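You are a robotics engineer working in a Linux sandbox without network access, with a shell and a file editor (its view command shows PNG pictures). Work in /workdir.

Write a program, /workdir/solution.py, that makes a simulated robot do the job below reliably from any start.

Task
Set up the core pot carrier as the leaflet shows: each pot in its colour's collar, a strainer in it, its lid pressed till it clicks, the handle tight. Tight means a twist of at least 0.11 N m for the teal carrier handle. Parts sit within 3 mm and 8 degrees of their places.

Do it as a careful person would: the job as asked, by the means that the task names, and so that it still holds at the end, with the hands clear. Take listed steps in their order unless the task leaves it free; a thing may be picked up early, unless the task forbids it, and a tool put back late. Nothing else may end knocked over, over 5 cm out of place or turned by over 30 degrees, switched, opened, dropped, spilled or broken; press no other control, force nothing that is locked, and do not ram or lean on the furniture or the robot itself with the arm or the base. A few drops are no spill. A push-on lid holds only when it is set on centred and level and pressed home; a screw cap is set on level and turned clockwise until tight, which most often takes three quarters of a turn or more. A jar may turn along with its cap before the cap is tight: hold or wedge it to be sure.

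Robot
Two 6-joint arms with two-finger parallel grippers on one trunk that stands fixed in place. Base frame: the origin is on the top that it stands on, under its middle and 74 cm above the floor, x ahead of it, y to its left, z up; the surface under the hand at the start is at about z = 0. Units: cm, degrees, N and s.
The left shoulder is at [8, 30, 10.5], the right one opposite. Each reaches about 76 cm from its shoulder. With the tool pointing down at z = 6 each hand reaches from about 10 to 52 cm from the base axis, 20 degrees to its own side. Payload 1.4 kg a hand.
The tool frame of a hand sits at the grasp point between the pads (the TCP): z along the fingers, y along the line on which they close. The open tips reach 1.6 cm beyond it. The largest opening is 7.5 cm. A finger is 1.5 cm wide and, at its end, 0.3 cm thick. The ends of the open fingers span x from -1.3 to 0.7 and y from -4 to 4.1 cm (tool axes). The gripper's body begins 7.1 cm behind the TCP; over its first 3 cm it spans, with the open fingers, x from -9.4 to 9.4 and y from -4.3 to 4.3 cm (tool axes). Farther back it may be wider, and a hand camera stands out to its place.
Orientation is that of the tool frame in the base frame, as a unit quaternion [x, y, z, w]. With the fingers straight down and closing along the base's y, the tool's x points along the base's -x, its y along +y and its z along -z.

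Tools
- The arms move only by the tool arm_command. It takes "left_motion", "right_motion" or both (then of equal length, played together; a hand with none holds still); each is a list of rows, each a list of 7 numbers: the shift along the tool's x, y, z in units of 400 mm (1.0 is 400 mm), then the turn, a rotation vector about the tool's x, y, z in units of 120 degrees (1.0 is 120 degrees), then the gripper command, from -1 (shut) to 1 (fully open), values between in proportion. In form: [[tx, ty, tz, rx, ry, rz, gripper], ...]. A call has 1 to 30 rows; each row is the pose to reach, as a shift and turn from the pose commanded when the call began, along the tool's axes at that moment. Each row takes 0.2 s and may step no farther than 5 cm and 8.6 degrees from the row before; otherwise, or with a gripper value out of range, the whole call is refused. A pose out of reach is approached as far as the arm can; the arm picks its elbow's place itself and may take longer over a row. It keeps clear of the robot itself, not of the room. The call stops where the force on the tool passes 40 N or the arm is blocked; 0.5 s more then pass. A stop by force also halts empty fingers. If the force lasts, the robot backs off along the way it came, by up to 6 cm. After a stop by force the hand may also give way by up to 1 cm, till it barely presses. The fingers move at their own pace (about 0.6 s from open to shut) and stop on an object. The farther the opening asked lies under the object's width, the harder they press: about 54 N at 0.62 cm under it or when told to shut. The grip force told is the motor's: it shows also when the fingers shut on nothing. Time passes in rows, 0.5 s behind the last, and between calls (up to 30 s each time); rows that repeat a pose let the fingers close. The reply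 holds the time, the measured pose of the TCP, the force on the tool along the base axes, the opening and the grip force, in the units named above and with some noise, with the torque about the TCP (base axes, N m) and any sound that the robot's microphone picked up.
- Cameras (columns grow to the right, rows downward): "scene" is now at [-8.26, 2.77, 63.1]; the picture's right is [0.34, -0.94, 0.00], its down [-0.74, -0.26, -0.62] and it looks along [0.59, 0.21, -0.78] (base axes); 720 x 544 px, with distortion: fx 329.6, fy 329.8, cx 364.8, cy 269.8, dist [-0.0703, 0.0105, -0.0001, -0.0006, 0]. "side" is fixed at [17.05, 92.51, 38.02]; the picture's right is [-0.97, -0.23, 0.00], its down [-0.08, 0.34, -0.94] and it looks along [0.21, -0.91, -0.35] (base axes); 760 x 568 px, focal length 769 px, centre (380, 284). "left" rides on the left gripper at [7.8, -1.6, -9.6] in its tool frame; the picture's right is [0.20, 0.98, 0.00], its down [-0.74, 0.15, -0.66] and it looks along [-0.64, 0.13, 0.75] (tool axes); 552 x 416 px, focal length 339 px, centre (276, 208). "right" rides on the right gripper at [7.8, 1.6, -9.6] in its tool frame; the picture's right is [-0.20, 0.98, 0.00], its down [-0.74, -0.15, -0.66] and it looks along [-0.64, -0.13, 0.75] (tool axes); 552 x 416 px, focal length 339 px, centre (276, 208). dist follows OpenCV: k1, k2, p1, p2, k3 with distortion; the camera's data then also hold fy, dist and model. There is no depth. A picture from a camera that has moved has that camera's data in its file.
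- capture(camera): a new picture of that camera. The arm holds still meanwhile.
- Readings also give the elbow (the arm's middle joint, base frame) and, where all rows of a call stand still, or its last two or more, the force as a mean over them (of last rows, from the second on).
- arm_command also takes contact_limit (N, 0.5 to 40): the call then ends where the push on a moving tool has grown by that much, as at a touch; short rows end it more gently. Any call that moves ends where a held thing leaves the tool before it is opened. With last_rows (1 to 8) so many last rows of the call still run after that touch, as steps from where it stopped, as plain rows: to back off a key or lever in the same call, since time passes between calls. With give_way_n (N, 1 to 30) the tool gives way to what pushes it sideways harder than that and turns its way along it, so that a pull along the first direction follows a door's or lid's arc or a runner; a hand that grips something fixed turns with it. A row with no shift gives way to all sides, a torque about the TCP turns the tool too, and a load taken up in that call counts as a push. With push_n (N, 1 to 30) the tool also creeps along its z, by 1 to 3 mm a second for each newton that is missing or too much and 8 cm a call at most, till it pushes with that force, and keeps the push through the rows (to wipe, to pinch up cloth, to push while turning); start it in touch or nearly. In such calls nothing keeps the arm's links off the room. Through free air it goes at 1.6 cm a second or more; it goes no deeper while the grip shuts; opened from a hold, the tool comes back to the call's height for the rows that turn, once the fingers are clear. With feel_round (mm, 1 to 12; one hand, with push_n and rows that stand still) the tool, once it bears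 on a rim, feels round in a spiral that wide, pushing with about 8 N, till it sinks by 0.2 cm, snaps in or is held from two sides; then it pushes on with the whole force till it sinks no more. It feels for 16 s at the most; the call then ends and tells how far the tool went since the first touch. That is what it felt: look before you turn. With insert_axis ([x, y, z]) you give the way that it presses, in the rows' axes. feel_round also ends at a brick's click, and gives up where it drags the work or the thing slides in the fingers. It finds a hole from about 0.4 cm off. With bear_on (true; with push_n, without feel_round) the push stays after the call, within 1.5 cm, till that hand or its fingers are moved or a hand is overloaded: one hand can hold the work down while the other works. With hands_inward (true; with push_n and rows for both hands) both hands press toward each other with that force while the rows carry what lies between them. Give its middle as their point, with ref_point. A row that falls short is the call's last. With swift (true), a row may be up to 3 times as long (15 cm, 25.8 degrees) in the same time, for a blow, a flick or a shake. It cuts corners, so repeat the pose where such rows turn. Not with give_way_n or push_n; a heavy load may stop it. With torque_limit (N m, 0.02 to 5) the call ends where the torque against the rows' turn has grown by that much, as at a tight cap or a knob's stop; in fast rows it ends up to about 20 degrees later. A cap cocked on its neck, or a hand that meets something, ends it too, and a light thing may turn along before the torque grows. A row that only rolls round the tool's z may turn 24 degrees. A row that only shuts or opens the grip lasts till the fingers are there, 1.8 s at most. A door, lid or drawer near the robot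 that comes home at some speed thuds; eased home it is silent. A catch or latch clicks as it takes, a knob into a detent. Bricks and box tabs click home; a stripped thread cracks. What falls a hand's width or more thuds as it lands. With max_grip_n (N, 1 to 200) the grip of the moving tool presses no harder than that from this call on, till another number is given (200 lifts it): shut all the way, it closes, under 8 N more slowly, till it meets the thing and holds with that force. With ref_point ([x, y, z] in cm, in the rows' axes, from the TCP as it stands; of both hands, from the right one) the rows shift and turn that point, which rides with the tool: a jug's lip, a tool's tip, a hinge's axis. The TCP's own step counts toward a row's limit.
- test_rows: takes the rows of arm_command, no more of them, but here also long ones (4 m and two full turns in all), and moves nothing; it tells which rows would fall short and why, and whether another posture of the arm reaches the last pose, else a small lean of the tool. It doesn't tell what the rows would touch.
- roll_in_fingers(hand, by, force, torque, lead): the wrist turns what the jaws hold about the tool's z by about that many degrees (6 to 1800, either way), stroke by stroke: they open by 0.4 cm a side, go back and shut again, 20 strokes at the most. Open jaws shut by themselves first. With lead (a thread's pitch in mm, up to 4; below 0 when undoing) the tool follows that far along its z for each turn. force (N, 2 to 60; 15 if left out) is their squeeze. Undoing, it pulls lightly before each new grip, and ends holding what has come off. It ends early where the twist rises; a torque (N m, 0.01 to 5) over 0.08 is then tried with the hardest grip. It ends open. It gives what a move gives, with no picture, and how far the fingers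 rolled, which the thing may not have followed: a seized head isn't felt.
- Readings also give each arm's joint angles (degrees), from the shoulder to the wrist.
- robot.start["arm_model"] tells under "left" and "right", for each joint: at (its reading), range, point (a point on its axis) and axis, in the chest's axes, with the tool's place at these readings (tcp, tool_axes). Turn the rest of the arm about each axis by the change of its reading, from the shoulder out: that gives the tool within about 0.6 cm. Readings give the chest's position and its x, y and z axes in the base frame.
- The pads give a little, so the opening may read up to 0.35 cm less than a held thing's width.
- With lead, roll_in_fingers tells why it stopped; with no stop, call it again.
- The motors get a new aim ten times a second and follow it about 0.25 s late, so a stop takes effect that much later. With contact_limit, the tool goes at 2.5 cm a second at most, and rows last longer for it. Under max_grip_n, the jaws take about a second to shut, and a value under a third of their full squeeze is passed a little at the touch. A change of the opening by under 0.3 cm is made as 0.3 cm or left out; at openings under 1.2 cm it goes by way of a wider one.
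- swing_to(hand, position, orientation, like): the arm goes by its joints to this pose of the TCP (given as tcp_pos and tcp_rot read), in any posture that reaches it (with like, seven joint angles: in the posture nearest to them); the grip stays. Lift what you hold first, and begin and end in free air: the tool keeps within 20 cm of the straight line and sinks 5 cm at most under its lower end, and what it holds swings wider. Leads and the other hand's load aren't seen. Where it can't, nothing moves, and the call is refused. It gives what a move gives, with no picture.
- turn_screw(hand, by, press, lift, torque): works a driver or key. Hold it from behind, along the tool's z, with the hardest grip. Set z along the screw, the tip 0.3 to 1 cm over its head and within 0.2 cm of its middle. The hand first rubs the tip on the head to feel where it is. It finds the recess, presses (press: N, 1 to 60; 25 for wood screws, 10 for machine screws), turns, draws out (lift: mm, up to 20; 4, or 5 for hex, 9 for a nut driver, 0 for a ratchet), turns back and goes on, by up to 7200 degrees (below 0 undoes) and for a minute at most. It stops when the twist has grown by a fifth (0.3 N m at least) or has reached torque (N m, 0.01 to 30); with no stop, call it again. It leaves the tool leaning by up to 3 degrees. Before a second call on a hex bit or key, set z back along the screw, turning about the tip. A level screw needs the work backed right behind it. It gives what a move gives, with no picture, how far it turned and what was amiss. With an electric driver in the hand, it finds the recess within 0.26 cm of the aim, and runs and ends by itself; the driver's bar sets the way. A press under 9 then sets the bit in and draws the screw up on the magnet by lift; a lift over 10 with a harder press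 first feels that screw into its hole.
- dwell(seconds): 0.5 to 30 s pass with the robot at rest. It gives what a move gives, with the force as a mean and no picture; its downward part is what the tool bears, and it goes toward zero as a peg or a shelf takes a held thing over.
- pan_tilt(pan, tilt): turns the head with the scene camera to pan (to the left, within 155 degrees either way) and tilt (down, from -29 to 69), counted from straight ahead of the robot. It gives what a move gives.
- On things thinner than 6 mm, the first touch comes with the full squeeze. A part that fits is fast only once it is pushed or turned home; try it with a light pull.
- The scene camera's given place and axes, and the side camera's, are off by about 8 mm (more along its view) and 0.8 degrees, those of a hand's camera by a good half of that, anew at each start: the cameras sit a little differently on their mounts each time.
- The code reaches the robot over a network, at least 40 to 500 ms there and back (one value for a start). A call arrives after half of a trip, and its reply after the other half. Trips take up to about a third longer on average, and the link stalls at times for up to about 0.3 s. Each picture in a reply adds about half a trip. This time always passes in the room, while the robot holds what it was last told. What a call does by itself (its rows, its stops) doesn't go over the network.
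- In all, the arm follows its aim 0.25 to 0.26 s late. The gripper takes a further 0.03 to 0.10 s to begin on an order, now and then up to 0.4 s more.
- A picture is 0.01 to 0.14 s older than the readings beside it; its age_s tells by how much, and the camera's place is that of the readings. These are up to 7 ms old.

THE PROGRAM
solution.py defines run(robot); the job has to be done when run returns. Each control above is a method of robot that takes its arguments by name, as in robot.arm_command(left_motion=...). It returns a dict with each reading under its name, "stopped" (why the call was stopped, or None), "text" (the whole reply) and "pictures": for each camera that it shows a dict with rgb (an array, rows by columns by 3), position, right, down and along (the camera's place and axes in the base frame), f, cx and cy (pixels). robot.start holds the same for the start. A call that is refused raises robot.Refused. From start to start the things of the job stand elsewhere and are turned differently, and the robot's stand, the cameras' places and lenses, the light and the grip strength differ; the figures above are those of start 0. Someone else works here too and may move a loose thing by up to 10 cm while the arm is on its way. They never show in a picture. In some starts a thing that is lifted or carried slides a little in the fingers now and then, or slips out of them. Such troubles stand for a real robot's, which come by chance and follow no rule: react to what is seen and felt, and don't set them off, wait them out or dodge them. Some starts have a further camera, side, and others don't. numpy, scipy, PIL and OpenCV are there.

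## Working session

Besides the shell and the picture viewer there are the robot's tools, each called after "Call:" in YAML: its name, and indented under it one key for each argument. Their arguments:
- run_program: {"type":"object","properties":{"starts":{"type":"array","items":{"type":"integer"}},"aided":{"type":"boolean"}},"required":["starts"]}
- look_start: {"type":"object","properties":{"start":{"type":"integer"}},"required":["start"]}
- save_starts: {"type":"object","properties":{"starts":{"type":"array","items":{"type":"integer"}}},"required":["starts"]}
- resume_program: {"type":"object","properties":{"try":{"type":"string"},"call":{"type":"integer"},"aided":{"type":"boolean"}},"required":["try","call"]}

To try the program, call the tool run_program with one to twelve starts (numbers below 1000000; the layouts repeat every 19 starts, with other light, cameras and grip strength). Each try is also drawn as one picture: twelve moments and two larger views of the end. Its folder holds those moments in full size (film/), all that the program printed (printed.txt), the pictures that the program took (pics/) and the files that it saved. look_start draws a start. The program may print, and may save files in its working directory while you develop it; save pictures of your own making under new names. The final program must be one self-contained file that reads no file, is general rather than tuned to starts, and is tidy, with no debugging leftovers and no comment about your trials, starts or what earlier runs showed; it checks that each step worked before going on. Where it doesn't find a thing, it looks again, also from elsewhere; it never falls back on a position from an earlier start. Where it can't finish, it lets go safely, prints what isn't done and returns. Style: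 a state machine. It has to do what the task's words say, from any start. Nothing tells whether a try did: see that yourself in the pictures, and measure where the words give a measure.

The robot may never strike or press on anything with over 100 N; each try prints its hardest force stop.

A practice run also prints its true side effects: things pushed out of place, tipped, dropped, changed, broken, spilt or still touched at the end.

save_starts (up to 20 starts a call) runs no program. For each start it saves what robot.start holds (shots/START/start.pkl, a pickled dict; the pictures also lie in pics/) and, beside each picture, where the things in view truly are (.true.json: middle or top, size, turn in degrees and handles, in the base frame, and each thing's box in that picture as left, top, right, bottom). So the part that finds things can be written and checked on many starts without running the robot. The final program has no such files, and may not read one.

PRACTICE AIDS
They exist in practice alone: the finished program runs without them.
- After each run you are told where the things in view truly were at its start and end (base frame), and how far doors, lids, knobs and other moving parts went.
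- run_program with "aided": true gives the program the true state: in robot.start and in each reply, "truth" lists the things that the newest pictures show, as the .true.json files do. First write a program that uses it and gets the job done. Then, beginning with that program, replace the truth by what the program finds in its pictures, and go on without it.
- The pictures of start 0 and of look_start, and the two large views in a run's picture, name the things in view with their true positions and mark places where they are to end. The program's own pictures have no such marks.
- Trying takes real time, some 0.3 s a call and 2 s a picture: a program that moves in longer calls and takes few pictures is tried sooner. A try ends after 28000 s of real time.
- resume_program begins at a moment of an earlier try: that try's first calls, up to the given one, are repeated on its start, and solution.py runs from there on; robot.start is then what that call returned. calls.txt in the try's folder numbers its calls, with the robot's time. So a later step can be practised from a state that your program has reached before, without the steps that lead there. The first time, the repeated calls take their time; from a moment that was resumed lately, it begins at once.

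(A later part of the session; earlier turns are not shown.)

```bash
cd /workdir && cat src/c_belief.py src/d_arm.py
```

```text
# ---------------------------------------------------------------------------------------------- believing

class Frame:
    """Something with an uncertain pose in the frame of its parent, or of the base if it has none."""

    def __init__(self, belief, parent, local, doubt):
        self.parent, self.local = parent, local
        belief.enrol(self, doubt)

    def pose(self):
        return self.parent.pose() @ self.local if self.parent else self.local

    def slopes(self, pivot):
        """How a frame at pivot that it carries moves with its errors."""
        R = self.parent.pose().R if self.parent else np.eye(3)
        return np.block([[R, -skew(pivot - self.pose().p) @ R], [np.zeros((3, 3)), R]])

    def nudge(self, step):
        self.local = self.local.moved(step)


class Belief:
    """One Kalman filter over the errors of the arms, the cameras and the things."""

    def __init__(self):
        self.members, self.P = [], np.zeros((0, 0))

    def enrol(self, member, doubt):
        member.slot = np.arange(len(self.P), len(self.P) + len(doubt))
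        self.members.append(member)
        self.P = block_diag(self.P, doubt)

    def loosen(self, slot, doubt, kept=1.0):
        """Scales the errors in slot by kept and adds fresh doubt to them."""
        kept = np.broadcast_to(kept, len(slot))
        self.P[slot] *= kept[:, None]
        self.P[:, slot] *= kept
        self.P[np.ix_(slot, slot)] += doubt

    def slopes(self, frame, other):
        """How the frame moves against the other with each error."""
        pivot, J = frame.pose().p, np.zeros((6, len(self.P)))
        for link, sign in ((frame, 1), (other, -1)):
            while link:
                J[:, link.slot] += sign * link.slopes(pivot)
                link = link.parent
        return J

    def doubt(self, frame, other):
        J = self.slopes(frame, other)
        return J @ self.P @ J.T

    def attach(self, frame, parent):
        """Lets the frame ride with another parent from now on."""
        into = parent.pose().inverse() if parent else upright(np.zeros(3))
        J = block_diag(into.R, into.R) @ self.slopes(frame, parent)
        rows = J @ self.P
        self.P[frame.slot], self.P[:, frame.slot] = rows, rows.T
        self.P[np.ix_(frame.slot, frame.slot)] = rows @ J.T
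        frame.parent, frame.local = parent, into @ frame.pose()

    def absorb(self, frame, camera, fit, noise):
        """Takes in a fit that was made with the frame's pose as its prior, and with doubt plus noise."""
        J = self.slopes(frame, camera)
        cross = self.P @ J.T
        doubt = J @ cross + noise
        pull = (fit.information + np.linalg.inv(doubt)) @ fit.pose.step_from(frame.pose())
        gain = cross @ np.linalg.inv(np.eye(6) + fit.information @ doubt)
        self.P -= gain @ fit.information @ cross.T
        self.P = (self.P + self.P.T) / 2
        for member in self.members:
            member.nudge(gain[member.slot] @ pull)
# ---------------------------------------------------------------------------------------------- moving

WIDE = 7.5
FINGER_POINTS = np.array([  # x, y from the inner face, z and a radius
    (0.55, 0.28, 1.6, 0), (-0.55, 0.28, 1.6, 0), (0.55, 0, 1.6, 0), (-0.55, 0, 1.6, 0), (0.55, 0.45, 0.8, 0),
    (-1.3, 0.3, 0.8, 0), (0.55, 0.65, 0, 0), (-0.7, 0.65, 0, 0), (-2.1, 0.3, 0, 0.1), (0.5, 0.8, -1.5, 0.4),
    (-1.4, 0.8, -1.5, 0.4), (-3.5, 0.2, -1.5, 0.4), (0.4, 1.5, -3.5, 0.8), (-3, 1.2, -3.5, 0.8), (-6.3, 0.2, -3.5, 0.7),
    (0.3, 2.2, -5, 1.0), (-4, 1.8, -5, 1.0), (-9.1, 0.2, -4.9, 1.0)])
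BODY_POINTS = np.array([(x, y, -8, 1.8) for x in (-8.4, -4.4, -0.4) for y in (-3.2, 0, 3.2)]
                       + [(-4.4, 0, z, 3.8) for z in (-11, -14, -17)] + [(2.5, 0, -11.6, 1.8)])


class Stopped(Exception):
    """A move ended before its last row."""


class Arm:
    """An arm, whose hand truly lies off its readings by joint offsets, play and sag under its own weight."""

    parent = None
    PLAY = np.array([0.14, 0.04, 0.04, 0.07, 0.07, 0.07])
    DRAG = np.array([0.14, 0.30, 0.25, 0.23, 0.27, 0.21])  # how far friction keeps each joint behind its command

    def __init__(self, link, side, belief):
        start = link.robot.start
        self.link, self.side, self.belief = link, side, belief
        self.chain = Chain(start["arm_model"][side], np.array(start["chest position"]))
        self.sign = 1 if side == "left" else -1
        self.errors = np.r_[np.zeros(12), 0.1, 0.1, 0.9, 2.2]
        belief.enrol(self, np.diag(np.r_[np.full(6, 2.0), self.PLAY, 0.25, 0.3, 0.8, 0.6] ** 2))
        self.angles = self.held = self.pressed = None
        self.grip, self.fingers_seen = 1.0, 0
        self.note(start)
        self.park = self.tucked(self.true[0])
        self.command, self.command_known = self.read, False
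        self.mount = self.read.inverse() @ camera_pose(start["pictures"][side])
        self.camera = Camera(belief, side, self, self.mount, spread(0.35, 0.35))

    @property
    def parked(self):
        return abs(self.true - self.park).max() < 8

    @property
    def empty(self):
        return not self.held or self.opening < 2 * self.held.radius - 0.8

    def note(self, reply):
        self.opening = reply[self.side + "_gripper_width"]
        self.force, self.torque = np.array(reply[self.side + "_ft_force"]), np.array(reply[self.side + "_torque"])
        self.note_pose(Pose(Rotation.from_quat(reply[self.side + "_tcp_rot"]).as_matrix(), reply[self.side + "_tcp_pos"]))

    def note_pose(self, read):
        angles = self.chain.inverse(read.R, read.p)
        if self.angles is not None:
            change = bends(angles - self.angles)
            kept = np.exp(-np.maximum(abs(change) - 0.05, 0) / 0.8)
            self.errors[6:12] *= kept
            self.belief.loosen(self.slot[6:12], np.diag(self.PLAY ** 2 * (1 - kept ** 2)), kept)
            self.belief.loosen(self.slot[:6], np.diag(1e-4 * np.minimum(abs(change), 30)))
        self.read, self.angles = read, angles
        self.nudge(0.0)

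    def torques(self, angles):
        """What the weights of the links put on shoulder, elbow and the wrist's two bending joints (N m)."""
        shoulder, elbow, fore, wrist = self.chain.joints(angles)
        R, p = self.chain.forward(angles)
        masses = ((0.8, (shoulder + elbow) / 2), (0.6, elbow), (0.6, (elbow + fore) / 2), (0.4, fore), (0.7, wrist),
                  (0.65, p + R @ (-4.4, 0, -9)))
        across, sideways = self.axes(angles)
        pivots = ((shoulder, across, 0), (elbow, across, 2), (fore, across, 4), (wrist, sideways, 5))
        return 0.098 * np.stack([sum(mass * np.sum(np.cross(pivot - at, UP) * axis, -1) for mass, at in masses[first:])
                                 for pivot, axis, first in pivots], -1)

    @staticmethod
    def axes(angles):
        return heading(angles[..., 0] + 90), (about(2, angles[..., 0]) @ about(1, angles[..., 3]))[..., 0]

    def correction(self, angles):
        change = np.zeros_like(angles) + self.errors[:6] + self.errors[6:12]
        change[..., 1:5] += self.errors[12:] * self.torques(angles)
        return unbend(change)

    def readings_for(self, angles):
        return angles - self.correction(angles - self.correction(angles))

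    def nudge(self, step):
        self.errors += step
        self.true = self.angles + self.correction(self.angles)
        self.hand = Pose(*self.chain.forward(self.true))

    def pose(self):
        return self.hand

    def slopes(self, pivot):
        shoulder, elbow, fore, wrist = self.chain.joints(self.true)
        across, sideways = self.axes(self.true)
        axes = np.array([UP, across, across, across, sideways, self.hand.axis]) * np.pi / 180
        twists = np.c_[np.cross(axes, pivot - np.array([self.chain.base, shoulder, elbow, fore, wrist, wrist])), axes].T
        return np.c_[twists, twists, twists[:, 1:5] * self.torques(self.angles)]

    def margin(self, angles):
        return self.chain.margin(self.readings_for(angles))

    def balls(self, angles, opening):
        """Middles and radii of balls that cover the hand and then, in the last four, the end of the forearm."""
        finger = FINGER_POINTS + (0, opening / 2, 0, 0)
        points = np.vstack([finger, finger * (1, -1, 1, 1), BODY_POINTS, (7.9, -1.6 * self.sign, -11.2, 2.6)])
        R, p = self.chain.forward(angles)
        _, elbow, fore, wrist = self.chain.joints(angles)
        links = np.stack([wrist - 5.5 * self.axes(angles)[1], fore, (2 * fore + elbow) / 3, (fore + 2 * elbow) / 3], -2)
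        hand = points[:, :3] @ np.swapaxes(R, -1, -2) + p[..., None, :]
        return np.concatenate([hand, links], -2), np.r_[points[:, 3], 3.6, 4.8, 4, 4]

    def hulls(self, own):
        """Sets of points whose hulls cover the arm in a picture; its own camera needs the fingers exactly."""
        shapes = [self.hand((FINGER + (0, self.opening / 2, 0)) * (1, sign, 1)) for sign in (1, -1)]
        cube = np.array(np.meshgrid(*[(-0.8, 0.8)] * 3)).reshape(3, -1).T
        shoulder, elbow, fore, wrist = self.chain.joints(self.true)
        limbs = [(self.chain.base + 3 * UP, shoulder, 5.0), (shoulder, elbow, 4.5)]
        if not own:
            limbs += [(elbow + 2 * UP, fore + 2 * UP, 5.5), (fore, wrist, 5.5), (wrist, self.hand((-4.4, 0, -8)), 6.0),
                      (self.hand((-4.4, 0, -11.5)), self.camera.pose().p, 2.0)]
        return shapes + [np.vstack([a + size * cube, b + size * cube]) for a, b, size in limbs]

    def tucked(self, swing):
        """Joint angles with the hand high and drawn in."""
        return self.chain.inverse(pointing(swing, 20.0), self.chain.base + 28 * heading(swing) + 20 * UP)

    def angles_for(self, pose):
        return self.chain.inverse(pose.R, pose.p)

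    def tipped(self, pose, pivot):
        """The pose, with the fingers swung outward about the pivot if the wrist can't bend as far as it asks."""
        across = heading(bearing(pose.p - self.chain.base) - 90)
        R = turn(np.radians(np.arange(0, 31, 2))[:, None] * across)
        p = pivot + R @ (pose.p - pivot)
        first = np.argmax(self.margin(self.chain.inverse(R @ pose.R, p)) > 2)
        return Pose(R[first] @ pose.R, p[first])

    def aim(self):
        """Where the hand is or, while something holds it back, where it is told to be."""
        return self.hand if self.pressed is None else Pose(*self.chain.forward(self.pressed))

    def send(self, rows, **options):
        reply = self.link.call("arm_command", **{self.side + "_motion": rows}, **options)
        if reply["stopped"] or "out of reach" in reply["text"] or (self.held and self.empty):
            self.command, self.command_known, self.pressed = self.read, False, None
            raise Stopped(reply["stopped"] or "")

    def pass_through(self, points, rest, **options):
        """One call through joint angles, with each joint's command led by as much as it will drag."""
        wanted, leads = self.readings_for(points), [np.zeros(6)]
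        for change in bends(np.diff(np.vstack([self.angles, wanted]), axis=0)):
            leads.append(np.clip(leads[-1] + 2 * change, -self.DRAG, self.DRAG))
        R, p = self.chain.forward(wanted + unbend(np.array(leads[1:])))
        shifts, turns = (p - self.command.p) @ self.command.R, np.degrees(rotvec(self.command.R.T @ R))
        rows = np.c_[shifts / 40, turns / 120, np.full(len(points), self.grip)].tolist()
        self.send(rows + rows[-1:] * rest, **options)
        miss = self.read.step_from(Pose(*self.chain.forward(wanted[-1])))
        held_back = np.linalg.norm(miss[:3]) > 0.25 and self.force @ unit(miss[:3]) > 3
        self.command = Pose(R[-1], p[-1]).moved(miss * (0.0 if held_back else 0.25 if self.command_known else 0.8))
        self.command_known, self.pressed = True, points[-1] if held_back else None

    def follow(self, path, pace=3.5, opening=None, rest=0, spin=6.0, **options):
        """Moves through the joint angles of path, by pace cm and spin degrees a row at most."""
        if opening is not None:
            self.grip = grip_for(opening)
        path = np.vstack([self.angles_for(self.aim()), path[1:]])
        R, p = self.chain.forward(path)
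        turns = np.degrees(np.linalg.norm(rotvec(np.swapaxes(R[:-1], 1, 2) @ R[1:]), axis=1))
        effort = np.r_[0, np.cumsum(np.maximum(np.linalg.norm(np.diff(p, axis=0), axis=1) / pace, turns / spin) + 1e-6)]
        marks = np.linspace(0, effort[-1], int(np.ceil(effort[-1])) + 1)[1:]
        points = np.stack([np.interp(marks, effort, column) for column in path.T], 1)
        pieces = np.array_split(points, int(np.ceil(len(points) / 26)))
        for piece in pieces:
            self.pass_through(piece, rest if piece is pieces[-1] else 0, **options)

    def glide(self, target, pace=2.0, rest=1, **options):
        """Moves the hand along the straight line to a pose."""
        start = self.aim()
        steps = np.linspace(0, 1, 12)[:, None] * target.step_from(start)
        self.follow(self.chain.inverse(turn(steps[:, 3:]) @ start.R, start.p + steps[:, :3]), pace, rest=rest, **options)

    def rise(self, height, pace=1.5):
        target = self.hand.shifted(height * UP)
        self.glide(self.tipped(target, target((0, 0, 1.6))), pace)

    def jaws(self, opening, **options):
        self.grip = grip_for(opening)
        self.send([[0.0] * 6 + [self.grip]] * 2, **options)


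def grip_for(opening):
    return float(np.clip((opening - 3.8) / 3.75, -1, 1))


def camera_pose(picture):
    u, _, vt = np.linalg.svd(np.array([picture["right"], picture["down"], picture["along"]], float).T)
    return Pose(u @ vt, picture["position"])


class Camera(Frame):
    def __init__(self, belief, name, parent, local, doubt):
        super().__init__(belief, parent, local, doubt)
        self.name, self.balance = name, Balance()


class Link:
    """The robot's controls; passes each reply's readings on to the arms."""

    def __init__(self, robot, belief):
        self.robot, self.clicks = robot, 0
        self.arms = [Arm(self, side, belief) for side in ("left", "right")]

    def call(self, control, **arguments):
        reply = getattr(self.robot, control)(**arguments)
        if "left_tcp_pos" in reply:
            for arm in self.arms:
                arm.note(reply)
        self.clicks += any(sound in str(reply.get("heard")) for sound in ("snap", "click"))
        return reply
```

```bash
cd /workdir && cat src/e_bench.py
```

```text
# ---------------------------------------------------------------------------------------------- the bench

FIXED = spread(1e-3, 1e-3)
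ANYWHERE = spread((3, 3, 0.01), 0.02)
MAP_STEP = 0.4


class Thing(Frame):
    """The disc or a part. Its parent is the arm that holds it, the disc once it is seated, or nothing."""

    def __init__(self, belief, kind, colour=None):
        super().__init__(belief, None, upright(np.zeros(3)), FIXED)
        self.belief, self.kind, self.colour = belief, kind, colour
        self.drums = [] if kind == "disc" else part_drums(kind, colour)
        self.known = self.fast = False
        self.home = False  # it has clicked, or has been turned tight
        self.vague = kind == "handle"  # its posture has yet to be seen from close by
        self.berth, self.tries, self.stuck = None, 0, 0

    def __str__(self):
        return " ".join(word for word in (self.colour or self.berth, self.kind) if word)

    def put(self, parent, local, doubt):
        self.parent, self.local, self.known = parent, local, True
        self.belief.loosen(self.slot, doubt, 0.0)

    @property
    def loose(self):
        return self.known and self.parent is None

    @property
    def tilt(self):
        return angle_between(self.pose().axis, UP)

    @property
    def radius(self):
        return max(drum.radius for drum in self.drums)

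    @property
    def height(self):
        return max(drum.high for drum in self.drums)

    def middle(self):
        return self.pose()((0, 0, self.height / 2))

    def resting(self, place, yaw, tilt):
        """Its pose when tipped by tilt toward yaw, with its middle over the place and its lowest edge on it."""
        R = about(2, yaw) @ about(1, tilt)
        lowest = min(z * R[2, 2] - drum.radius * abs(R[2, 0]) for drum in self.drums for z in (drum.low, drum.high))
        return Pose(R, place - at_height(R[:, 2] * self.height / 2, lowest))


class Bench:
    """What is known of the table and of the things on it, and the ways to learn more from pictures."""

    def __init__(self, robot):
        self.belief = Belief()
        self.link = Link(robot, self.belief)
        self.arms = self.link.arms
        self.head = Frame(self.belief, None, camera_pose(robot.start["pictures"]["scene"]), FIXED)
        self.scene = Camera(self.belief, "scene", self.head, upright(np.zeros(3)), spread(0.7, 0.7))
        self.disc = Thing(self.belief, "disc")
        self.parts = [Thing(self.belief, kind, colour if kind == "pot" else None) for kind in SHAPES for colour in COLOURS]
        self.parts.append(Thing(self.belief, "handle"))
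        self.posts = [Drum(None, 4.6, 0, 11, middle=arm.chain.base) for arm in self.arms] + [Drum(None, 6.5, 0, 80, middle=(-6, 0))]
        self.leaflet = self.cloth = None
        self.rim = np.zeros((0, 2), np.float32)
        self.grid = level_grid((25, 0), 90, MAP_STEP)
        self.bare, self.usable = np.zeros((2,) + self.grid.shape[:2], bool)
        self.places = np.zeros((0, 3))
        self.refill()

    def seated(self, kind, colour):
        return next((part for part in self.parts if part.kind == kind and part.berth == colour), None)

    def filled(self):
        return {colour: [kind for kind in SHAPES if self.seated(kind, colour)] for colour in COLOURS}

    def refill(self):
        self.disc.drums = carrier_drums(self.filled())

    def view(self, picture, camera, fingers=False):
        if camera is self.scene:
            self.head.local = camera_pose(picture)
        else:
            camera.parent.note_pose(camera_pose(picture) @ camera.parent.mount.inverse())
        view = View(picture, camera)
        if fingers:
            self.find_fingers(view, camera.parent)
        for arm in self.arms:
            for hull in arm.hulls(arm is camera.parent):
                view.blind(hull)
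        return view

    def look(self, camera, fingers=False):
        return self.view(self.link.call("capture", camera=camera.name)["pictures"][camera.name], camera, fingers)

    def find_fingers(self, view, arm):
        """Learns from the fingertips how the camera sits on the hand."""
        noise = spread(0.03, 0.4)
        doubt = self.belief.doubt(arm, view.camera) + noise
        reaches = (20, 12, 7, 4, 3, 2) if np.trace(doubt[:3, :3]) > 0.05 else (5, 3, 2)
        fit = fit_outline(view, [Tips(arm.opening)], arm.pose(), doubt, reaches=reaches)
        if fit.support > 0.7:
            self.belief.absorb(arm, view.camera, fit, noise)
            view.pose = view.camera.pose()
            arm.fingers_seen += 1

    def noise(self, view, thing):
        """What one outline may be off by, however sharp it looks."""
        sight = thing.middle() - view.pose.p
        pixel = np.linalg.norm(sight) / view.focal[0]
        tilt = 0.1 if thing is self.disc else 60 * pixel / max(thing.height, 2 * thing.radius)
        noise = spread(0.25 * pixel, tilt, thing.middle() - thing.pose().p)
        depth = 1.2 if view.camera is self.scene or thing.parent in self.arms else 0.4
        noise[:3, :3] += np.outer(sight, sight) * (depth * pixel / thing.radius) ** 2
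        return noise

    def screens(self, view, thing):
        """The drums of other things that may stand between the camera and the thing."""
        sight, found = unit(thing.middle() - view.pose.p), []
        for other in self.parts + [self.disc]:
            if other.known and other is not thing:
                aside = np.linalg.norm(np.cross(other.middle() - view.pose.p, sight))
                if aside < thing.radius + other.radius + (thing.height + other.height) / 2:
                    found += [(drum, other.pose()) for drum in other.drums if not drum.through]
        return found

    def measure(self, view, thing, start=None):
        """Fits the thing's outline; the fit's surprise tells how far that is from what was believed."""
        doubt = self.belief.doubt(thing, view.camera) + self.noise(view, thing)
        pixels = np.sqrt(np.trace(doubt[:3, :3])) * view.focal[0] / np.linalg.norm(thing.middle() - view.pose.p)
        reaches = [reach for reach in (14, 9, 6) if reach < 2 * pixels + 3 and not (start and reach > 6)] + [4, 3, 2]
        fit = fit_outline(view, thing.drums, thing.pose(), doubt, self.screens(view, thing), reaches, start)
        step = fit.pose.step_from(thing.pose())
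        fit.surprise = step @ np.linalg.solve(doubt, step)
        return fit

    def confirm(self, view, thing, start=None, least=0.5):
        """Measures the thing and takes the result in, if it is sound."""
        fit = self.measure(view, thing, start)
        if fit.support < least or fit.hits < 14 or fit.surprise > 30:
            return False
        self.belief.absorb(thing, view.camera, fit, self.noise(view, thing))
        view.pose = view.camera.pose()
        return True

    def recover(self, view, thing, extra, least=0.5):
        """Confirms a thing that may have shifted: extra is the doubt to add if it fits clearly better elsewhere."""
        plain, local, P = self.measure(view, thing), thing.local, self.belief.P.copy()
        if plain.support < 0.85:
            self.belief.loosen(thing.slot, extra)
            doubt = self.belief.doubt(thing, view.camera)
            slopes = pose_slopes(view, thing.middle()[None], thing.pose().p)[0]
            inverse = np.linalg.inv(slopes @ doubt @ slopes.T)
            offsets = level_grid((0, 0), 60, 10).reshape(-1, 3)[:, :2]
            rarity = np.sum(offsets @ inverse * offsets, 1)
            offsets = offsets[np.argsort(rarity)[:min(21, np.sum(rarity < 8))]]
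            fits = [self.measure(view, thing, thing.pose().moved(step)) for step in offsets @ inverse @ slopes @ doubt]
            best = max(fits, key=lambda fit: fit.merit - fit.surprise / 2)
            if best.merit > plain.merit + 0.15 * plain.count + 2 and self.confirm(view, thing, best.pose, least):
                return True
            thing.local, self.belief.P = local, P
        return self.confirm(view, thing, least=least - 0.1)

    def in_view(self, view, thing):
        """The share of the thing that the picture shows, were it where it is believed to be."""
        pose = thing.pose()
        points = np.vstack([pose(arc(drum.radius, z, step=45) + drum.middle) for drum in thing.drums
                            for z in (drum.high, (drum.low + drum.high) / 2)])
        shown = (view.sample(view.clear, view.project(points)) > 0.99) & ((points - view.pose.p) @ view.pose.axis > 3)
        if shown.any():
            for drum, place in self.screens(view, thing):
                shown &= ~drum.hides(place.inverse()(points), place.inverse()(view.pose.p))
        return shown.mean()

    def ground(self, view, place, radius):
        """The height of what a part at the place rests on."""
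        if self.disc.known and span(place, self.disc.pose().p) < DISC_RADIUS:
            return DISC_TOP
        tray, table = (template_score(view, at_height(place, 0)[None], arc(radius + 0.8, 0.2), stuff)[0][0]
                       for stuff in ("tray", "table"))
        return TRAY_TOP if tray > table else 0.0

    def find_disc(self, view):
        disc = self.disc
        if disc.known and np.trace(self.belief.doubt(disc, view.camera)[:3, :3]) < 0.5 and self.confirm(view, disc):
            return True
        around, extent = (disc.pose().p, 14) if disc.known else ((35, 0), 40)
        rough, score, collars = search_disc(view, self.filled(), around, extent)
        if score < 1.5 or len(collars) < 3:
            return False
        before = disc.known, disc.local, self.belief.P.copy()
        for moved in (False, True)[not disc.known:]:
            if moved:
                disc.put(None, rough, spread((3, 3, 0.01), (0.01, 0.01, 15)))
            doubt = self.belief.doubt(disc, view.camera) + self.noise(view, disc)
            if self.confirm(view, disc, pose_from_collars(view, collars, disc.pose(), doubt, rough)):
                return True
        disc.known, disc.local, self.belief.P = before
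        return False

    def open_places(self, but=None):
        """The places on the table where nothing else is known to be."""
        places = self.places
        for other in self.parts + [self.disc]:
            if other.loose and other is not but:
                places = places[span(places, other.middle()) > other.radius + 0.8]
        return places

    def settle(self, view, part, place):
        """Tries whether the part stands at the place."""
        part.put(None, upright(at_height(place, self.ground(view, place, part.radius))), ANYWHERE)
        part.known = self.in_view(view, part) > 0.5 and self.confirm(view, part, part.pose(), 0.6)
        return part.known

    def find_again(self, view, part):
        """Looks for a loose part where it is believed to be. It is forgotten if it is clearly gone."""
        shown = self.in_view(view, part)
        if shown < 0.4:
            return False
        if part.vague:
            return shown > 0.8 and self.rummage(view, part, part.middle(), 5)
        if np.trace(self.belief.doubt(part, view.camera)[:3, :3]) < 0.3 and self.confirm(view, part, least=0.6):
            return True
        was = part.pose().p
        stands = part.tilt < 4 and was[2] < 1
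        if stands and part.kind in SHAPES:
            places = self.open_places(part)
            for place in search_standing(view, part.kind, part.drums[0].stuff, places[span(places, was) < 3])[:1]:
                if self.confirm(view, part, upright(at_height(place, was[2]))) or (shown > 0.7 and self.settle(view, part, place)):
                    return True
        elif self.recover(view, part, spread((1, 1, 0.01), 0.02) if stands else spread((1, 1, 0.1), 3), 0.6):
            return True
        part.known &= bool(shown < 0.8)
        return False

    def blobs(self, view, part):
        """Middle pixels and long directions of the patches on the table that may be the part, the largest first."""
        stuff = part.drums[0].stuff
        mask = cv2.morphologyEx(np.uint8(view.like(stuff) * view.clear > 0.5), cv2.MORPH_CLOSE, np.ones((3, 3), np.uint8))
        for other in self.parts + [self.disc]:
            for drum in other.drums if other.known and other is not part else ():
                if drum.stuff == stuff or (drum.stuff, stuff) == ("disc", "strainer"):
                    rims = np.vstack([arc(drum.radius + 0.15, z, step=20) for z in (drum.low, drum.high)]) + drum.middle
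                    if np.min((other.pose()(rims) - view.pose.p) @ view.pose.axis) > 2:
                        cv2.fillConvexPoly(mask, cv2.convexHull(np.int32(view.project(other.pose()(rims)))), 0)
        side_area = sum(2 * drum.radius * (drum.high - drum.low) for drum in part.drums)
        for pixels in patches(cv2.morphologyEx(mask, cv2.MORPH_OPEN, np.ones((3, 3), np.uint8)), 25)[:12]:
            places = view.on_level(pixels, part.radius + TRAY_TOP / 2)[:, :2]
            middle = at_height(places.mean(0), 0)
            area = len(pixels) * (np.linalg.norm(middle - view.pose.p) / view.focal[0]) ** 2
            if 0.35 < area / side_area < 3.5 and span(self.places, middle).min(initial=9) < part.height / 2:
                yield pixels.mean(0), bearing(np.linalg.eigh(np.cov(places.T))[1][:, 1])

    def rummage(self, view, part, around=None, within=np.inf):
        """Looks for a part in whatever posture it may rest; it stays vague if it is seen from afar only."""
        before, options = (part.known, part.local, self.belief.P.copy()), []
        for pixel, along in self.blobs(view, part):
            lying = [(along + yaw, 90) for yaw in range(0, 360, 30 if part.kind in SHAPES else 180)]
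            for yaw, tilt in [(0, 0), (0, 180)] + lying:
                middle = view.on_level(pixel, TRAY_TOP / 2 + (part.radius if tilt == 90 else part.height / 2))
                if around is None or span(middle, around) < within:
                    place = at_height(middle, self.ground(view, middle, part.radius + 0.5))
                    pose = part.resting(place, yaw, tilt)
                    doubt = spread((1.2, 1.2, 0.3), (4, 4, 15)) if tilt == 90 or place[2] > 1 else ANYWHERE
                    part.put(None, pose, doubt)
                    fit = self.measure(view, part)
                    options.append((fit.merit - fit.surprise, pose, doubt, fit.pose))
        if options:
            _, pose, doubt, found = max(options, key=lambda option: option[0])
            part.put(None, pose, doubt)
            close = np.linalg.norm(part.middle() - view.pose.p) < 36 and self.in_view(view, part) > 0.85
            if self.confirm(view, part, found, 0.55 if close else 0.35):
                part.vague = not close
                return True
        part.known, part.local, self.belief.P = before
        part.known &= around is None
        return False

    def discover(self, view):
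        """Looks all over the picture for the parts whose places aren't known."""
        missing = sorted((part for part in self.parts if not part.known), key=lambda part: part.vague)
        for kind, stuff in dict.fromkeys((part.kind, part.drums[0].stuff) for part in missing if part.kind in SHAPES):
            wanted = [part for part in missing if part.drums[0].stuff == stuff]
            for place in search_standing(view, kind, stuff, self.open_places()):
                if wanted and self.settle(view, wanted[0], place):
                    wanted.pop(0)
        for part in missing:
            if part.vague and not part.known:
                self.rummage(view, part)

    def sweep(self, view):
        """Updates all loose things from the picture; gives the parts that it showed where they were expected."""
        if not self.disc.known or self.in_view(view, self.disc) > 0.5:
            self.find_disc(view)
        loose = sorted((part for part in self.parts if part.loose), key=lambda part: np.linalg.norm(part.middle() - view.pose.p))
        found = [part for part in loose if self.find_again(view, part)]
        for part in loose:
            part.vague |= part.kind == "handle" and not part.known
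        if self.disc.known:
            self.discover(view)
        return found

    def chart(self, view):
        """Notes the table, its bare places and the large obstacles from a picture of the scene camera."""
        rim = np.vstack([self.rim, table_outline(view)])
        if len(rim) > 2:
            self.rim = cv2.convexHull(rim)[:, 0]
        self.leaflet = search_leaflet(view) or self.leaflet
        self.bare |= view.sample(view.like("table") * view.clear, view.project(self.grid)) > 0.8
        usable = self.over_table(self.grid) > 0
        usable &= np.min([span(self.grid, arm.chain.base) for arm in self.arms], 0) < 70
        if self.leaflet:
            behind = self.leaflet.inverse()(self.grid)
            usable &= (behind[..., 0] < -0.5) | (abs(behind[..., 1]) > LEAFLET_WIDTH / 2 + 1 + 0.5 * behind[..., 0])
        self.usable, self.places = usable, self.grid[usable]
        for pixels in patches(view.like("cloth") * view.clear > 0.5, 900)[:3]:
            middle = view.on_level(pixels.mean(0), 4.0)
            radius = np.sqrt(len(pixels) / np.pi) * np.linalg.norm(middle - view.pose.p) / view.focal[0]
            if self.over_table(middle) > -4 and (self.cloth is None or radius > self.cloth[1]):
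                self.cloth = middle, radius

    def over_table(self, points):
        """How far inside the table's edge the points are."""
        if len(self.rim) < 3:
            return np.zeros(np.shape(points)[:-1])
        edges = unit(np.roll(self.rim, -1, 0) - self.rim)
        inward = np.stack([-edges[:, 1], edges[:, 0]], 1)
        return (points[..., :2] @ inward.T - np.sum(self.rim * inward, 1)).min(-1)

    def clearance(self, arm, angles, opening, ignore=()):
        """For each set of joint angles, the least gap between the arm, with what it holds, and all else."""
        points, radii = arm.balls(angles, opening)
        shoulder, elbow = (joint[:, None] for joint in arm.chain.joints(angles)[:2])
        along = np.clip(np.sum((points - shoulder) * (elbow - shoulder), -1) / arm.chain.links[0] ** 2, 0, 1)
        own = np.linalg.norm(points - shoulder - along[..., None] * (elbow - shoulder), axis=-1) - 4.0 - radii
        gap = np.minimum(own[:, :-3].min(1), 2 * (points[..., 2] - radii).min(1))
        if arm.held and arm.held not in ignore:
            R, p = arm.chain.forward(angles)
            ring = arm.held.local(np.vstack([arc(arm.held.radius, z, step=45) for z in (0, arm.held.height)]))
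            points = np.concatenate([points, ring @ np.swapaxes(R, 1, 2) + p[:, None]], 1)
            radii = np.r_[radii, np.zeros(len(ring))]
            gap = np.minimum(gap, points[:, -len(ring):, 2].min(1) - 1.2)
        gaps = [post.distance(points) for post in self.posts]
        if self.disc.known:
            gaps.append(Drum(None, DISC_RADIUS, 0, 1.8, middle=self.disc.pose().p).distance(points))
        for part in self.parts:
            if part.known and part not in ignore and part is not arm.held:
                local = part.pose().inverse()(points)
                gaps += [drum.distance(local) for drum in part.drums]
        if self.leaflet:
            beyond = abs(self.leaflet.inverse()(points) - (8, 0, LEAFLET_HEIGHT / 2 - 5))
            beyond -= (8, LEAFLET_WIDTH / 2 + 0.5, LEAFLET_HEIGHT / 2 + 5)
            gaps.append(np.linalg.norm(np.maximum(beyond, 0), axis=-1) + np.minimum(beyond.max(-1), 0) - 0.7)
        balls = [self.cloth] if self.cloth else []
        for other in self.arms:
            if other is not arm:
                balls += [(Pose(*other.chain.forward(other.park))((-2, 0, -7)), 13)]
                balls += [(joint, 9) for joint in other.chain.joints(other.park)]
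        gaps += [np.linalg.norm(points - middle, axis=-1) - radius for middle, radius in balls]
        return np.minimum(gap, (np.min(gaps, 0) - radii).min(1))
```

```bash
cd /workdir && cat src/f_plan.py
```

```text
# ---------------------------------------------------------------------------------------------- planning

LIFT = 4.0  # how high the hand hovers over a place
TIP_HEIGHT = dict(pot=1.5, strainer=2.5, lid=0.7, handle=5.75)  # of the fingertips over an upright part's foot
KNOB_OPENING = 4.0
YAWS = np.arange(0.0, 360, 10)
SEAT_LEANS = {12: 0.0, 6: 0.15, 18: 0.3, 0: 0.5, 24: 1.2}  # leans of the hand, and what each costs
SCREW_LEANS = {0: 0.0, 6: 0.5, 12: 1.0, 20: 2.0}
# The hand's lean as it takes a part and as it leaves it, and what that costs; the part tips by the difference.
SHIFTS = tuple((lean, lean, cost) for lean, cost in {12: 0.0, 4: 0.1, 20: 0.2, 28: 0.6, -12: 0.8, -22: 1.2, 36: 1.5, 42: 2.5}.items())
HANDLE_TURNS = ((38, -52, 0.0), (30, -60, 0.1), (44, -46, 0.1), (-24, 66, 0.5), (-18, 72, 0.8))
PART_TURNS = ((44, -22, 0.0), (-22, 44, 0.0), (38, -20, 0.5), (-18, 40, 0.5))


def hold(height, lean, depth=0.0):
    """The hand's pose in the frame of a part whose axis passes, at a height, depth behind the fingertips."""
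    R = pointing(0.0, lean)
    return Pose(R, UP * height - R @ (-0.1, 0, 1.6 - depth))


def grip_on(part, tilt, lean, turning):
    """The hold on a part that rests with a tilt of 0, 90 or 180 either way, for a hand with that lean."""
    if tilt == 0:
        return hold(TIP_HEIGHT[part.kind], lean)
    if part.kind == "handle" and (turning or abs(tilt) == 90):
        return hold(np.mean(HANDLE[3][1:]), tilt + lean, 0.5)
    return hold(part.height / 2, tilt + lean, 0.3)


def all_round(place):
    return [upright(place, yaw) for yaw in YAWS]


def level_frames(pose, height, tilt):
    """The frames with a level y axis and about that tilt which describe a round part at the pose."""
    if abs(tilt) == 90:
        sense = np.sign(tilt)
        return [Pose(about(2, bearing(sense * pose.axis)) @ about(1, sense * angle_between(pose.axis, UP)), pose.p)]
    foot = pose((0, 0, height / 2)) - UP * height / 2 * np.cos(np.radians(tilt))
    return [Pose(about(2, yaw) @ about(1, tilt), foot) for yaw in YAWS]


def posture(tilt):
    return 90 * int(round(tilt / 90))


class Stance:
    """A pose of the hand, the pose that the part has then, and how awkward that is."""

    def __init__(self, cost, hand=None, part=None):
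        self.cost, self.hand, self.part, self.stroke = cost, hand, part, 0.0


class Move:
    """One arm's taking of a part and setting it down, on the carrier if it has a berth."""

    def __init__(self, part, arm, opening, take, leave, cost, berth=None):
        self.part, self.arm, self.opening, self.take, self.leave, self.berth = part, arm, opening, take, leave, berth
        self.cost, self.tries = cost + take.cost + leave.cost, 0

    @property
    def grip(self):
        """The hand's planned pose in the part's frame."""
        return self.take.part.inverse() @ self.take.hand


def cheapest(options):
    return min((option for option in options if option and np.isfinite(option.cost)), key=lambda option: option.cost, default=None)


class Planner:
    def __init__(self, bench):
        self.bench = bench

    def costs(self, arm, poses, grip, opening, ignore, lift=LIFT):
        """How awkward the grip is on a part at each of the poses, together with the way up from there."""
        R = np.array([pose.R for pose in poses])
        R, p = R @ grip.R, np.array([pose.p for pose in poses]) + R @ grip.p
        low, high = arm.chain.inverse(R, p), arm.chain.inverse(R, p + lift * UP)
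        margin = np.minimum(arm.margin(low), arm.margin(high))
        cost, fits = np.full(len(p), np.inf), margin > 2
        if fits.any():
            gap = np.minimum(*(self.bench.clearance(arm, angles[fits], opening, ignore) for angles in (low, high)))
            cost[fits] = np.where(gap > 0.15, 0.5 / np.clip(gap, 0.15, 3), np.inf) + 5 / np.minimum(margin[fits], 30)
        return cost + 0.3 * (low[:, 5] / 90) ** 2

    def stance(self, arm, poses, grip, opening, ignore, lift=LIFT, extra=0.0):
        """The best way to stand with the grip on a part, which may have any of the poses."""
        cost = self.costs(arm, poses, grip, opening, ignore, lift) + extra
        best = int(np.argmin(cost))
        return Stance(cost[best], poses[best] @ grip, poses[best])

    def taking(self, arm, part, poses, grip):
        """The stance and the opening with which to come down on a part."""
        for spare, extra in ((1.8, 0.0), (1.0, 0.8)):
            stance = self.stance(arm, poses, grip, 2 * part.radius + spare, [part], extra=extra)
            if stance.cost < 3:
                break
        return stance, 2 * part.radius + spare

    def leaving(self, arm, part, grip, berth, foot):
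        """The stance in which a part is seated; for the handle, the one that begins the best stroke."""
        below = [part] + [other for other in self.bench.parts if other.berth == berth]
        if part.kind != "handle":
            return self.stance(arm, all_round(foot), grip, 2 * part.radius + 0.7, below)
        poses = all_round(foot)
        cost, stances = self.costs(arm, poses, grip, KNOB_OPENING, below, 1.3), []
        for steps in (18, 15, 12, 9, 6, 4):
            total = np.mean([np.roll(cost, k) for k in range(steps + 1)], 0) + 12 / steps
            best = int(np.argmin(total))
            stances.append(Stance(total[best], poses[best] @ grip, poses[best]))
            stances[-1].stroke = YAWS[steps]
        return min(stances, key=lambda stance: stance.cost)

    def seating(self, part, pose, berth, foot):
        """The best move of a part that stands at the pose straight to its seat, where its foot is to be."""
        moves = []
        for arm in self.bench.arms:
            for lean, cost in (SCREW_LEANS if part.kind == "handle" else SEAT_LEANS).items():
                grip = grip_on(part, 0, lean, False)
                leave = self.leaving(arm, part, grip, berth, foot)
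                if np.isfinite(leave.cost):
                    take, opening = self.taking(arm, part, level_frames(pose, part.height, 0), grip)
                    moves.append(Move(part, arm, opening, take, leave, cost, berth))
        return cheapest(moves)

    def spots(self, part, count=24):
        """Bare places on the table, well apart, that lie handy for the arm nearest the disc."""
        bench, room = self.bench, max(part.radius, part.height / 2) + 1.5
        free = cv2.distanceTransform(np.uint8(bench.bare), cv2.DIST_L2, 5) * MAP_STEP
        free = np.minimum(free, bench.over_table(bench.grid) - 4)
        for other in bench.parts + [bench.disc]:
            if other.loose and other is not part:
                free = np.minimum(free, span(bench.grid, other.middle()) - max(other.radius, other.height / 2))
        main = min(bench.arms, key=lambda arm: span(arm.chain.base, bench.disc.pose().p))
        score = abs(span(bench.grid, main.chain.base) - 30) / 6 + np.maximum(12 - bench.over_table(bench.grid), 0) / 4
        score += (span(bench.grid, part.middle()) + span(bench.grid, bench.disc.pose().p)) / 30
        score += np.where(free < room, np.inf, 0.8 * np.maximum(room + 2 - free, 0))
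        for _ in range(count):
            if np.isfinite(score.min()):
                spot = bench.grid[np.unravel_index(score.argmin(), score.shape)]
                score[span(bench.grid, spot) < 4.5] = np.inf
                yield spot

    def onward(self, part, spot, tilt, berth, foot):
        """For each yaw, how awkward the next move is of a part that is left on the spot with that tilt."""
        if posture(tilt) == 0:
            move = self.seating(part, upright(spot), berth, foot)
            return move.cost if move else 12.0
        costs = []
        for arm in self.bench.arms:
            for take, leave, cost in HANDLE_TURNS if part.kind == "handle" else PART_TURNS:
                rest = abs(posture(tilt)) * np.sign(leave - take)
                poses = [part.resting(spot, yaw + 180 * (rest * tilt < 0), rest) for yaw in YAWS]
                costs.append(cost + self.costs(arm, poses, grip_on(part, rest, take, True), 2 * part.radius + 1.8, [part]))
        return np.min(costs, 0) + 5.0

    def transfer(self, part, leans, berth, foot):
        """The best move of a part to a bare place, with any of the pairs of leans, from where it can go on."""
        ways, moves, rest = [], [], posture(part.tilt)
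        for arm in self.bench.arms:
            for take, leave, cost in leans:
                for tilt in {rest * np.sign(leave - take)} if leave != take else {rest, -rest}:
                    grip = grip_on(part, tilt, take, leave != take)
                    stance, opening = self.taking(arm, part, level_frames(part.pose(), part.height, tilt), grip)
                    if np.isfinite(stance.cost):
                        ways.append((stance.cost + cost, arm, grip, stance, opening, cost, tilt + take - leave))
        ways = sorted(ways, key=lambda way: way[0])[:5]
        for spot in self.spots(part) if ways else ():
            onward, found = {}, []
            for _, arm, grip, stance, opening, cost, tilt in ways:
                poses = [part.resting(spot, yaw, tilt) for yaw in YAWS]
                if np.isfinite(self.costs(arm, poses, grip, opening, [part]).min()):
                    if posture(tilt) not in onward:
                        onward[posture(tilt)] = self.onward(part, spot, tilt, berth, foot)
                    leave = self.stance(arm, poses, grip, opening, [part], extra=onward[posture(tilt)])
                    found.append(Move(part, arm, opening, stance, leave, cost))
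            moves += [cheapest(found)] if cheapest(found) else []
            if len(moves) >= 4 and cheapest(moves).cost < 4 + 2 * len(moves):
                break
        return cheapest(moves)

    def next_move(self, part, berth, foot):
        """The move that brings a loose part to its seat, or nearer to that."""
        if posture(part.tilt) == 0:
            move, good = self.seating(part, part.pose(), berth, foot), 4.5
        else:
            move, good = self.transfer(part, HANDLE_TURNS if part.kind == "handle" else PART_TURNS, berth, foot), 9.0
        if move and move.cost < good:
            return move
        return cheapest([move, self.transfer(part, SHIFTS, berth, foot)])

    def putting_away(self, arm, part):
        """The stance in which a held part can be left on a bare place, as upright as the hand's hold allows."""
        grip = part.local.inverse()
        lean = np.degrees(np.arctan2(grip.axis[0], -grip.axis[2]))
        for tilt in sorted((0, 90, -90, 180, -180), key=lambda tilt: abs(lean - tilt - 10))[:2]:
            for spot in self.spots(part):
                stance = self.stance(arm, [part.resting(spot, yaw, tilt) for yaw in YAWS], grip, 2 * part.radius + 1.8, [part])
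                if np.isfinite(stance.cost):
                    return stance
        return None

    def pressing(self, lid):
        """The move of shut fingertips onto the middle of a lid."""
        below = [part for part in self.bench.parts if part.berth == lid.berth]
        moves = []
        for arm in self.bench.arms:
            for lean, cost in SEAT_LEANS.items():
                stance = self.stance(arm, all_round(lid.pose().p), hold(lid.height, lean), 0.0, below, 3.0)
                moves.append(Move(lid, arm, 0.0, stance, stance, cost + 1.5 * arm.parked, lid.berth))
        return cheapest(moves)

    def screwing(self, handle):
        """The move of an open hand to the start of a stroke on the handle, once that stands on the carrier."""
        moves = []
        for arm in self.bench.arms:
            for lean, cost in SCREW_LEANS.items():
                stance = self.leaving(arm, handle, grip_on(handle, 0, lean, False), handle.berth, handle.pose().p)
                moves.append(Move(handle, arm, KNOB_OPENING, stance, stance, cost, handle.berth))
        return cheapest(moves)

    def viewpoint(self, arm, target, distance=24, roll=0, lean=10, lowest=12):
        """A pose from which the hand's camera has the target in clear view, a little over the middle of its picture."""
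        yaw, leans, away = (a.ravel() for a in np.meshgrid(YAWS, np.arange(-16, 50, 8), distance + np.arange(-4, 22, 4)))
        R = pointing(yaw, leans)
        p = target - R @ arm.mount.p - away[:, None] * (R @ arm.mount.R @ unit((0, -0.12, 1)))
        p[:, 2] = np.maximum(p[:, 2], lowest)
        angles, sight = arm.chain.inverse(R, p), target - p - R @ arm.mount.p
        ahead = np.sum(unit(sight) * (R @ arm.mount.axis), 1)
        line = target - np.linspace(0, 1, 12)[:, None, None] * sight
        passing = np.min([post.distance(line) for post in self.bench.posts], (0, 1))
        cost = abs(away - distance) / 8 + abs(leans - lean) / 25 + abs(angles[:, 5] - roll) / 50
        cost += 60 * np.maximum(0.95 - ahead, 0) + np.maximum(5 - passing, 0)
        fits = np.flatnonzero((arm.margin(angles) > 4) & (ahead > 0.88) & (passing > 1))
        fits = fits[np.argsort(cost[fits])][:300]
        if not len(fits):
            return None
        gap = self.bench.clearance(arm, angles[fits], WIDE)
        best = fits[np.argmin(cost[fits] + np.where(gap > 1.5, 2 * np.maximum(3 - gap, 0), np.inf))]
        return Pose(R[best], p[best]) if gap.max() > 1.5 else None

    def parking(self, arm):
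        """Joint angles with the hand high and swung outward, as far as it stays over the table."""
        for swing in arm.sign * np.arange(72.0, -1, -8):
            angles = arm.tucked(swing)
            inside = self.bench.over_table(arm.chain.base + 34 * heading(swing)) > 0
            if inside and self.bench.clearance(arm, angles[None], WIDE)[0] > 3:
                break
        return angles

    @staticmethod
    def raised(arm, angles, height):
        """The same pose higher up, drawn in and tipped outward as far as the arm's reach asks."""
        R, p = arm.chain.forward(angles)
        share = np.linspace(0, 1, 11)[:, None]
        options = arm.chain.inverse(turn(0.5 * share * heading(angles[0] - 90)) @ R, p + height * UP - 6 * share * heading(angles[0]))
        margin = arm.margin(options)
        return options[np.argmax(margin > 3)] if margin.max() > 3 else angles

    def route(self, arm, goal, opening):
        """Joint angles along a clear way from where the arm is to the goal's."""
        start = arm.true

        def dense(keys):
            legs = [keys[0][None]]
            for a, b in zip(keys, keys[1:]):
                far = np.linalg.norm(arm.chain.forward(a)[1] - arm.chain.forward(b)[1]) + abs(a - b).max() / 6
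                legs.append(np.linspace(a, b, int(far / 1.5) + 2)[1:])
            return np.vstack(legs)

        ways = [[]] + [[self.raised(arm, start, h), self.raised(arm, goal, h)] for h in (2.5, 5, 9, 14)]
        ways += [[way[0], arm.tucked(start[0]), arm.tucked(goal[0]), way[1]] for way in (ways[1], ways[3])]
        ends = self.bench.clearance(arm, np.array([start, goal]), opening)
        best = (-np.inf, None)
        for way in ways:
            path = dense([start, *way, goal])
            places = arm.chain.forward(path)[1]
            needed = np.minimum(1.8, np.min(ends[:, None] - 0.1 + 0.25 * span(places[[0, -1], None], places), 0))
            spare = np.min(self.bench.clearance(arm, path, opening) - needed)
            if spare > best[0]:
                best = (spare, path)
            if spare >= 0:
                break
        return best[1]
```

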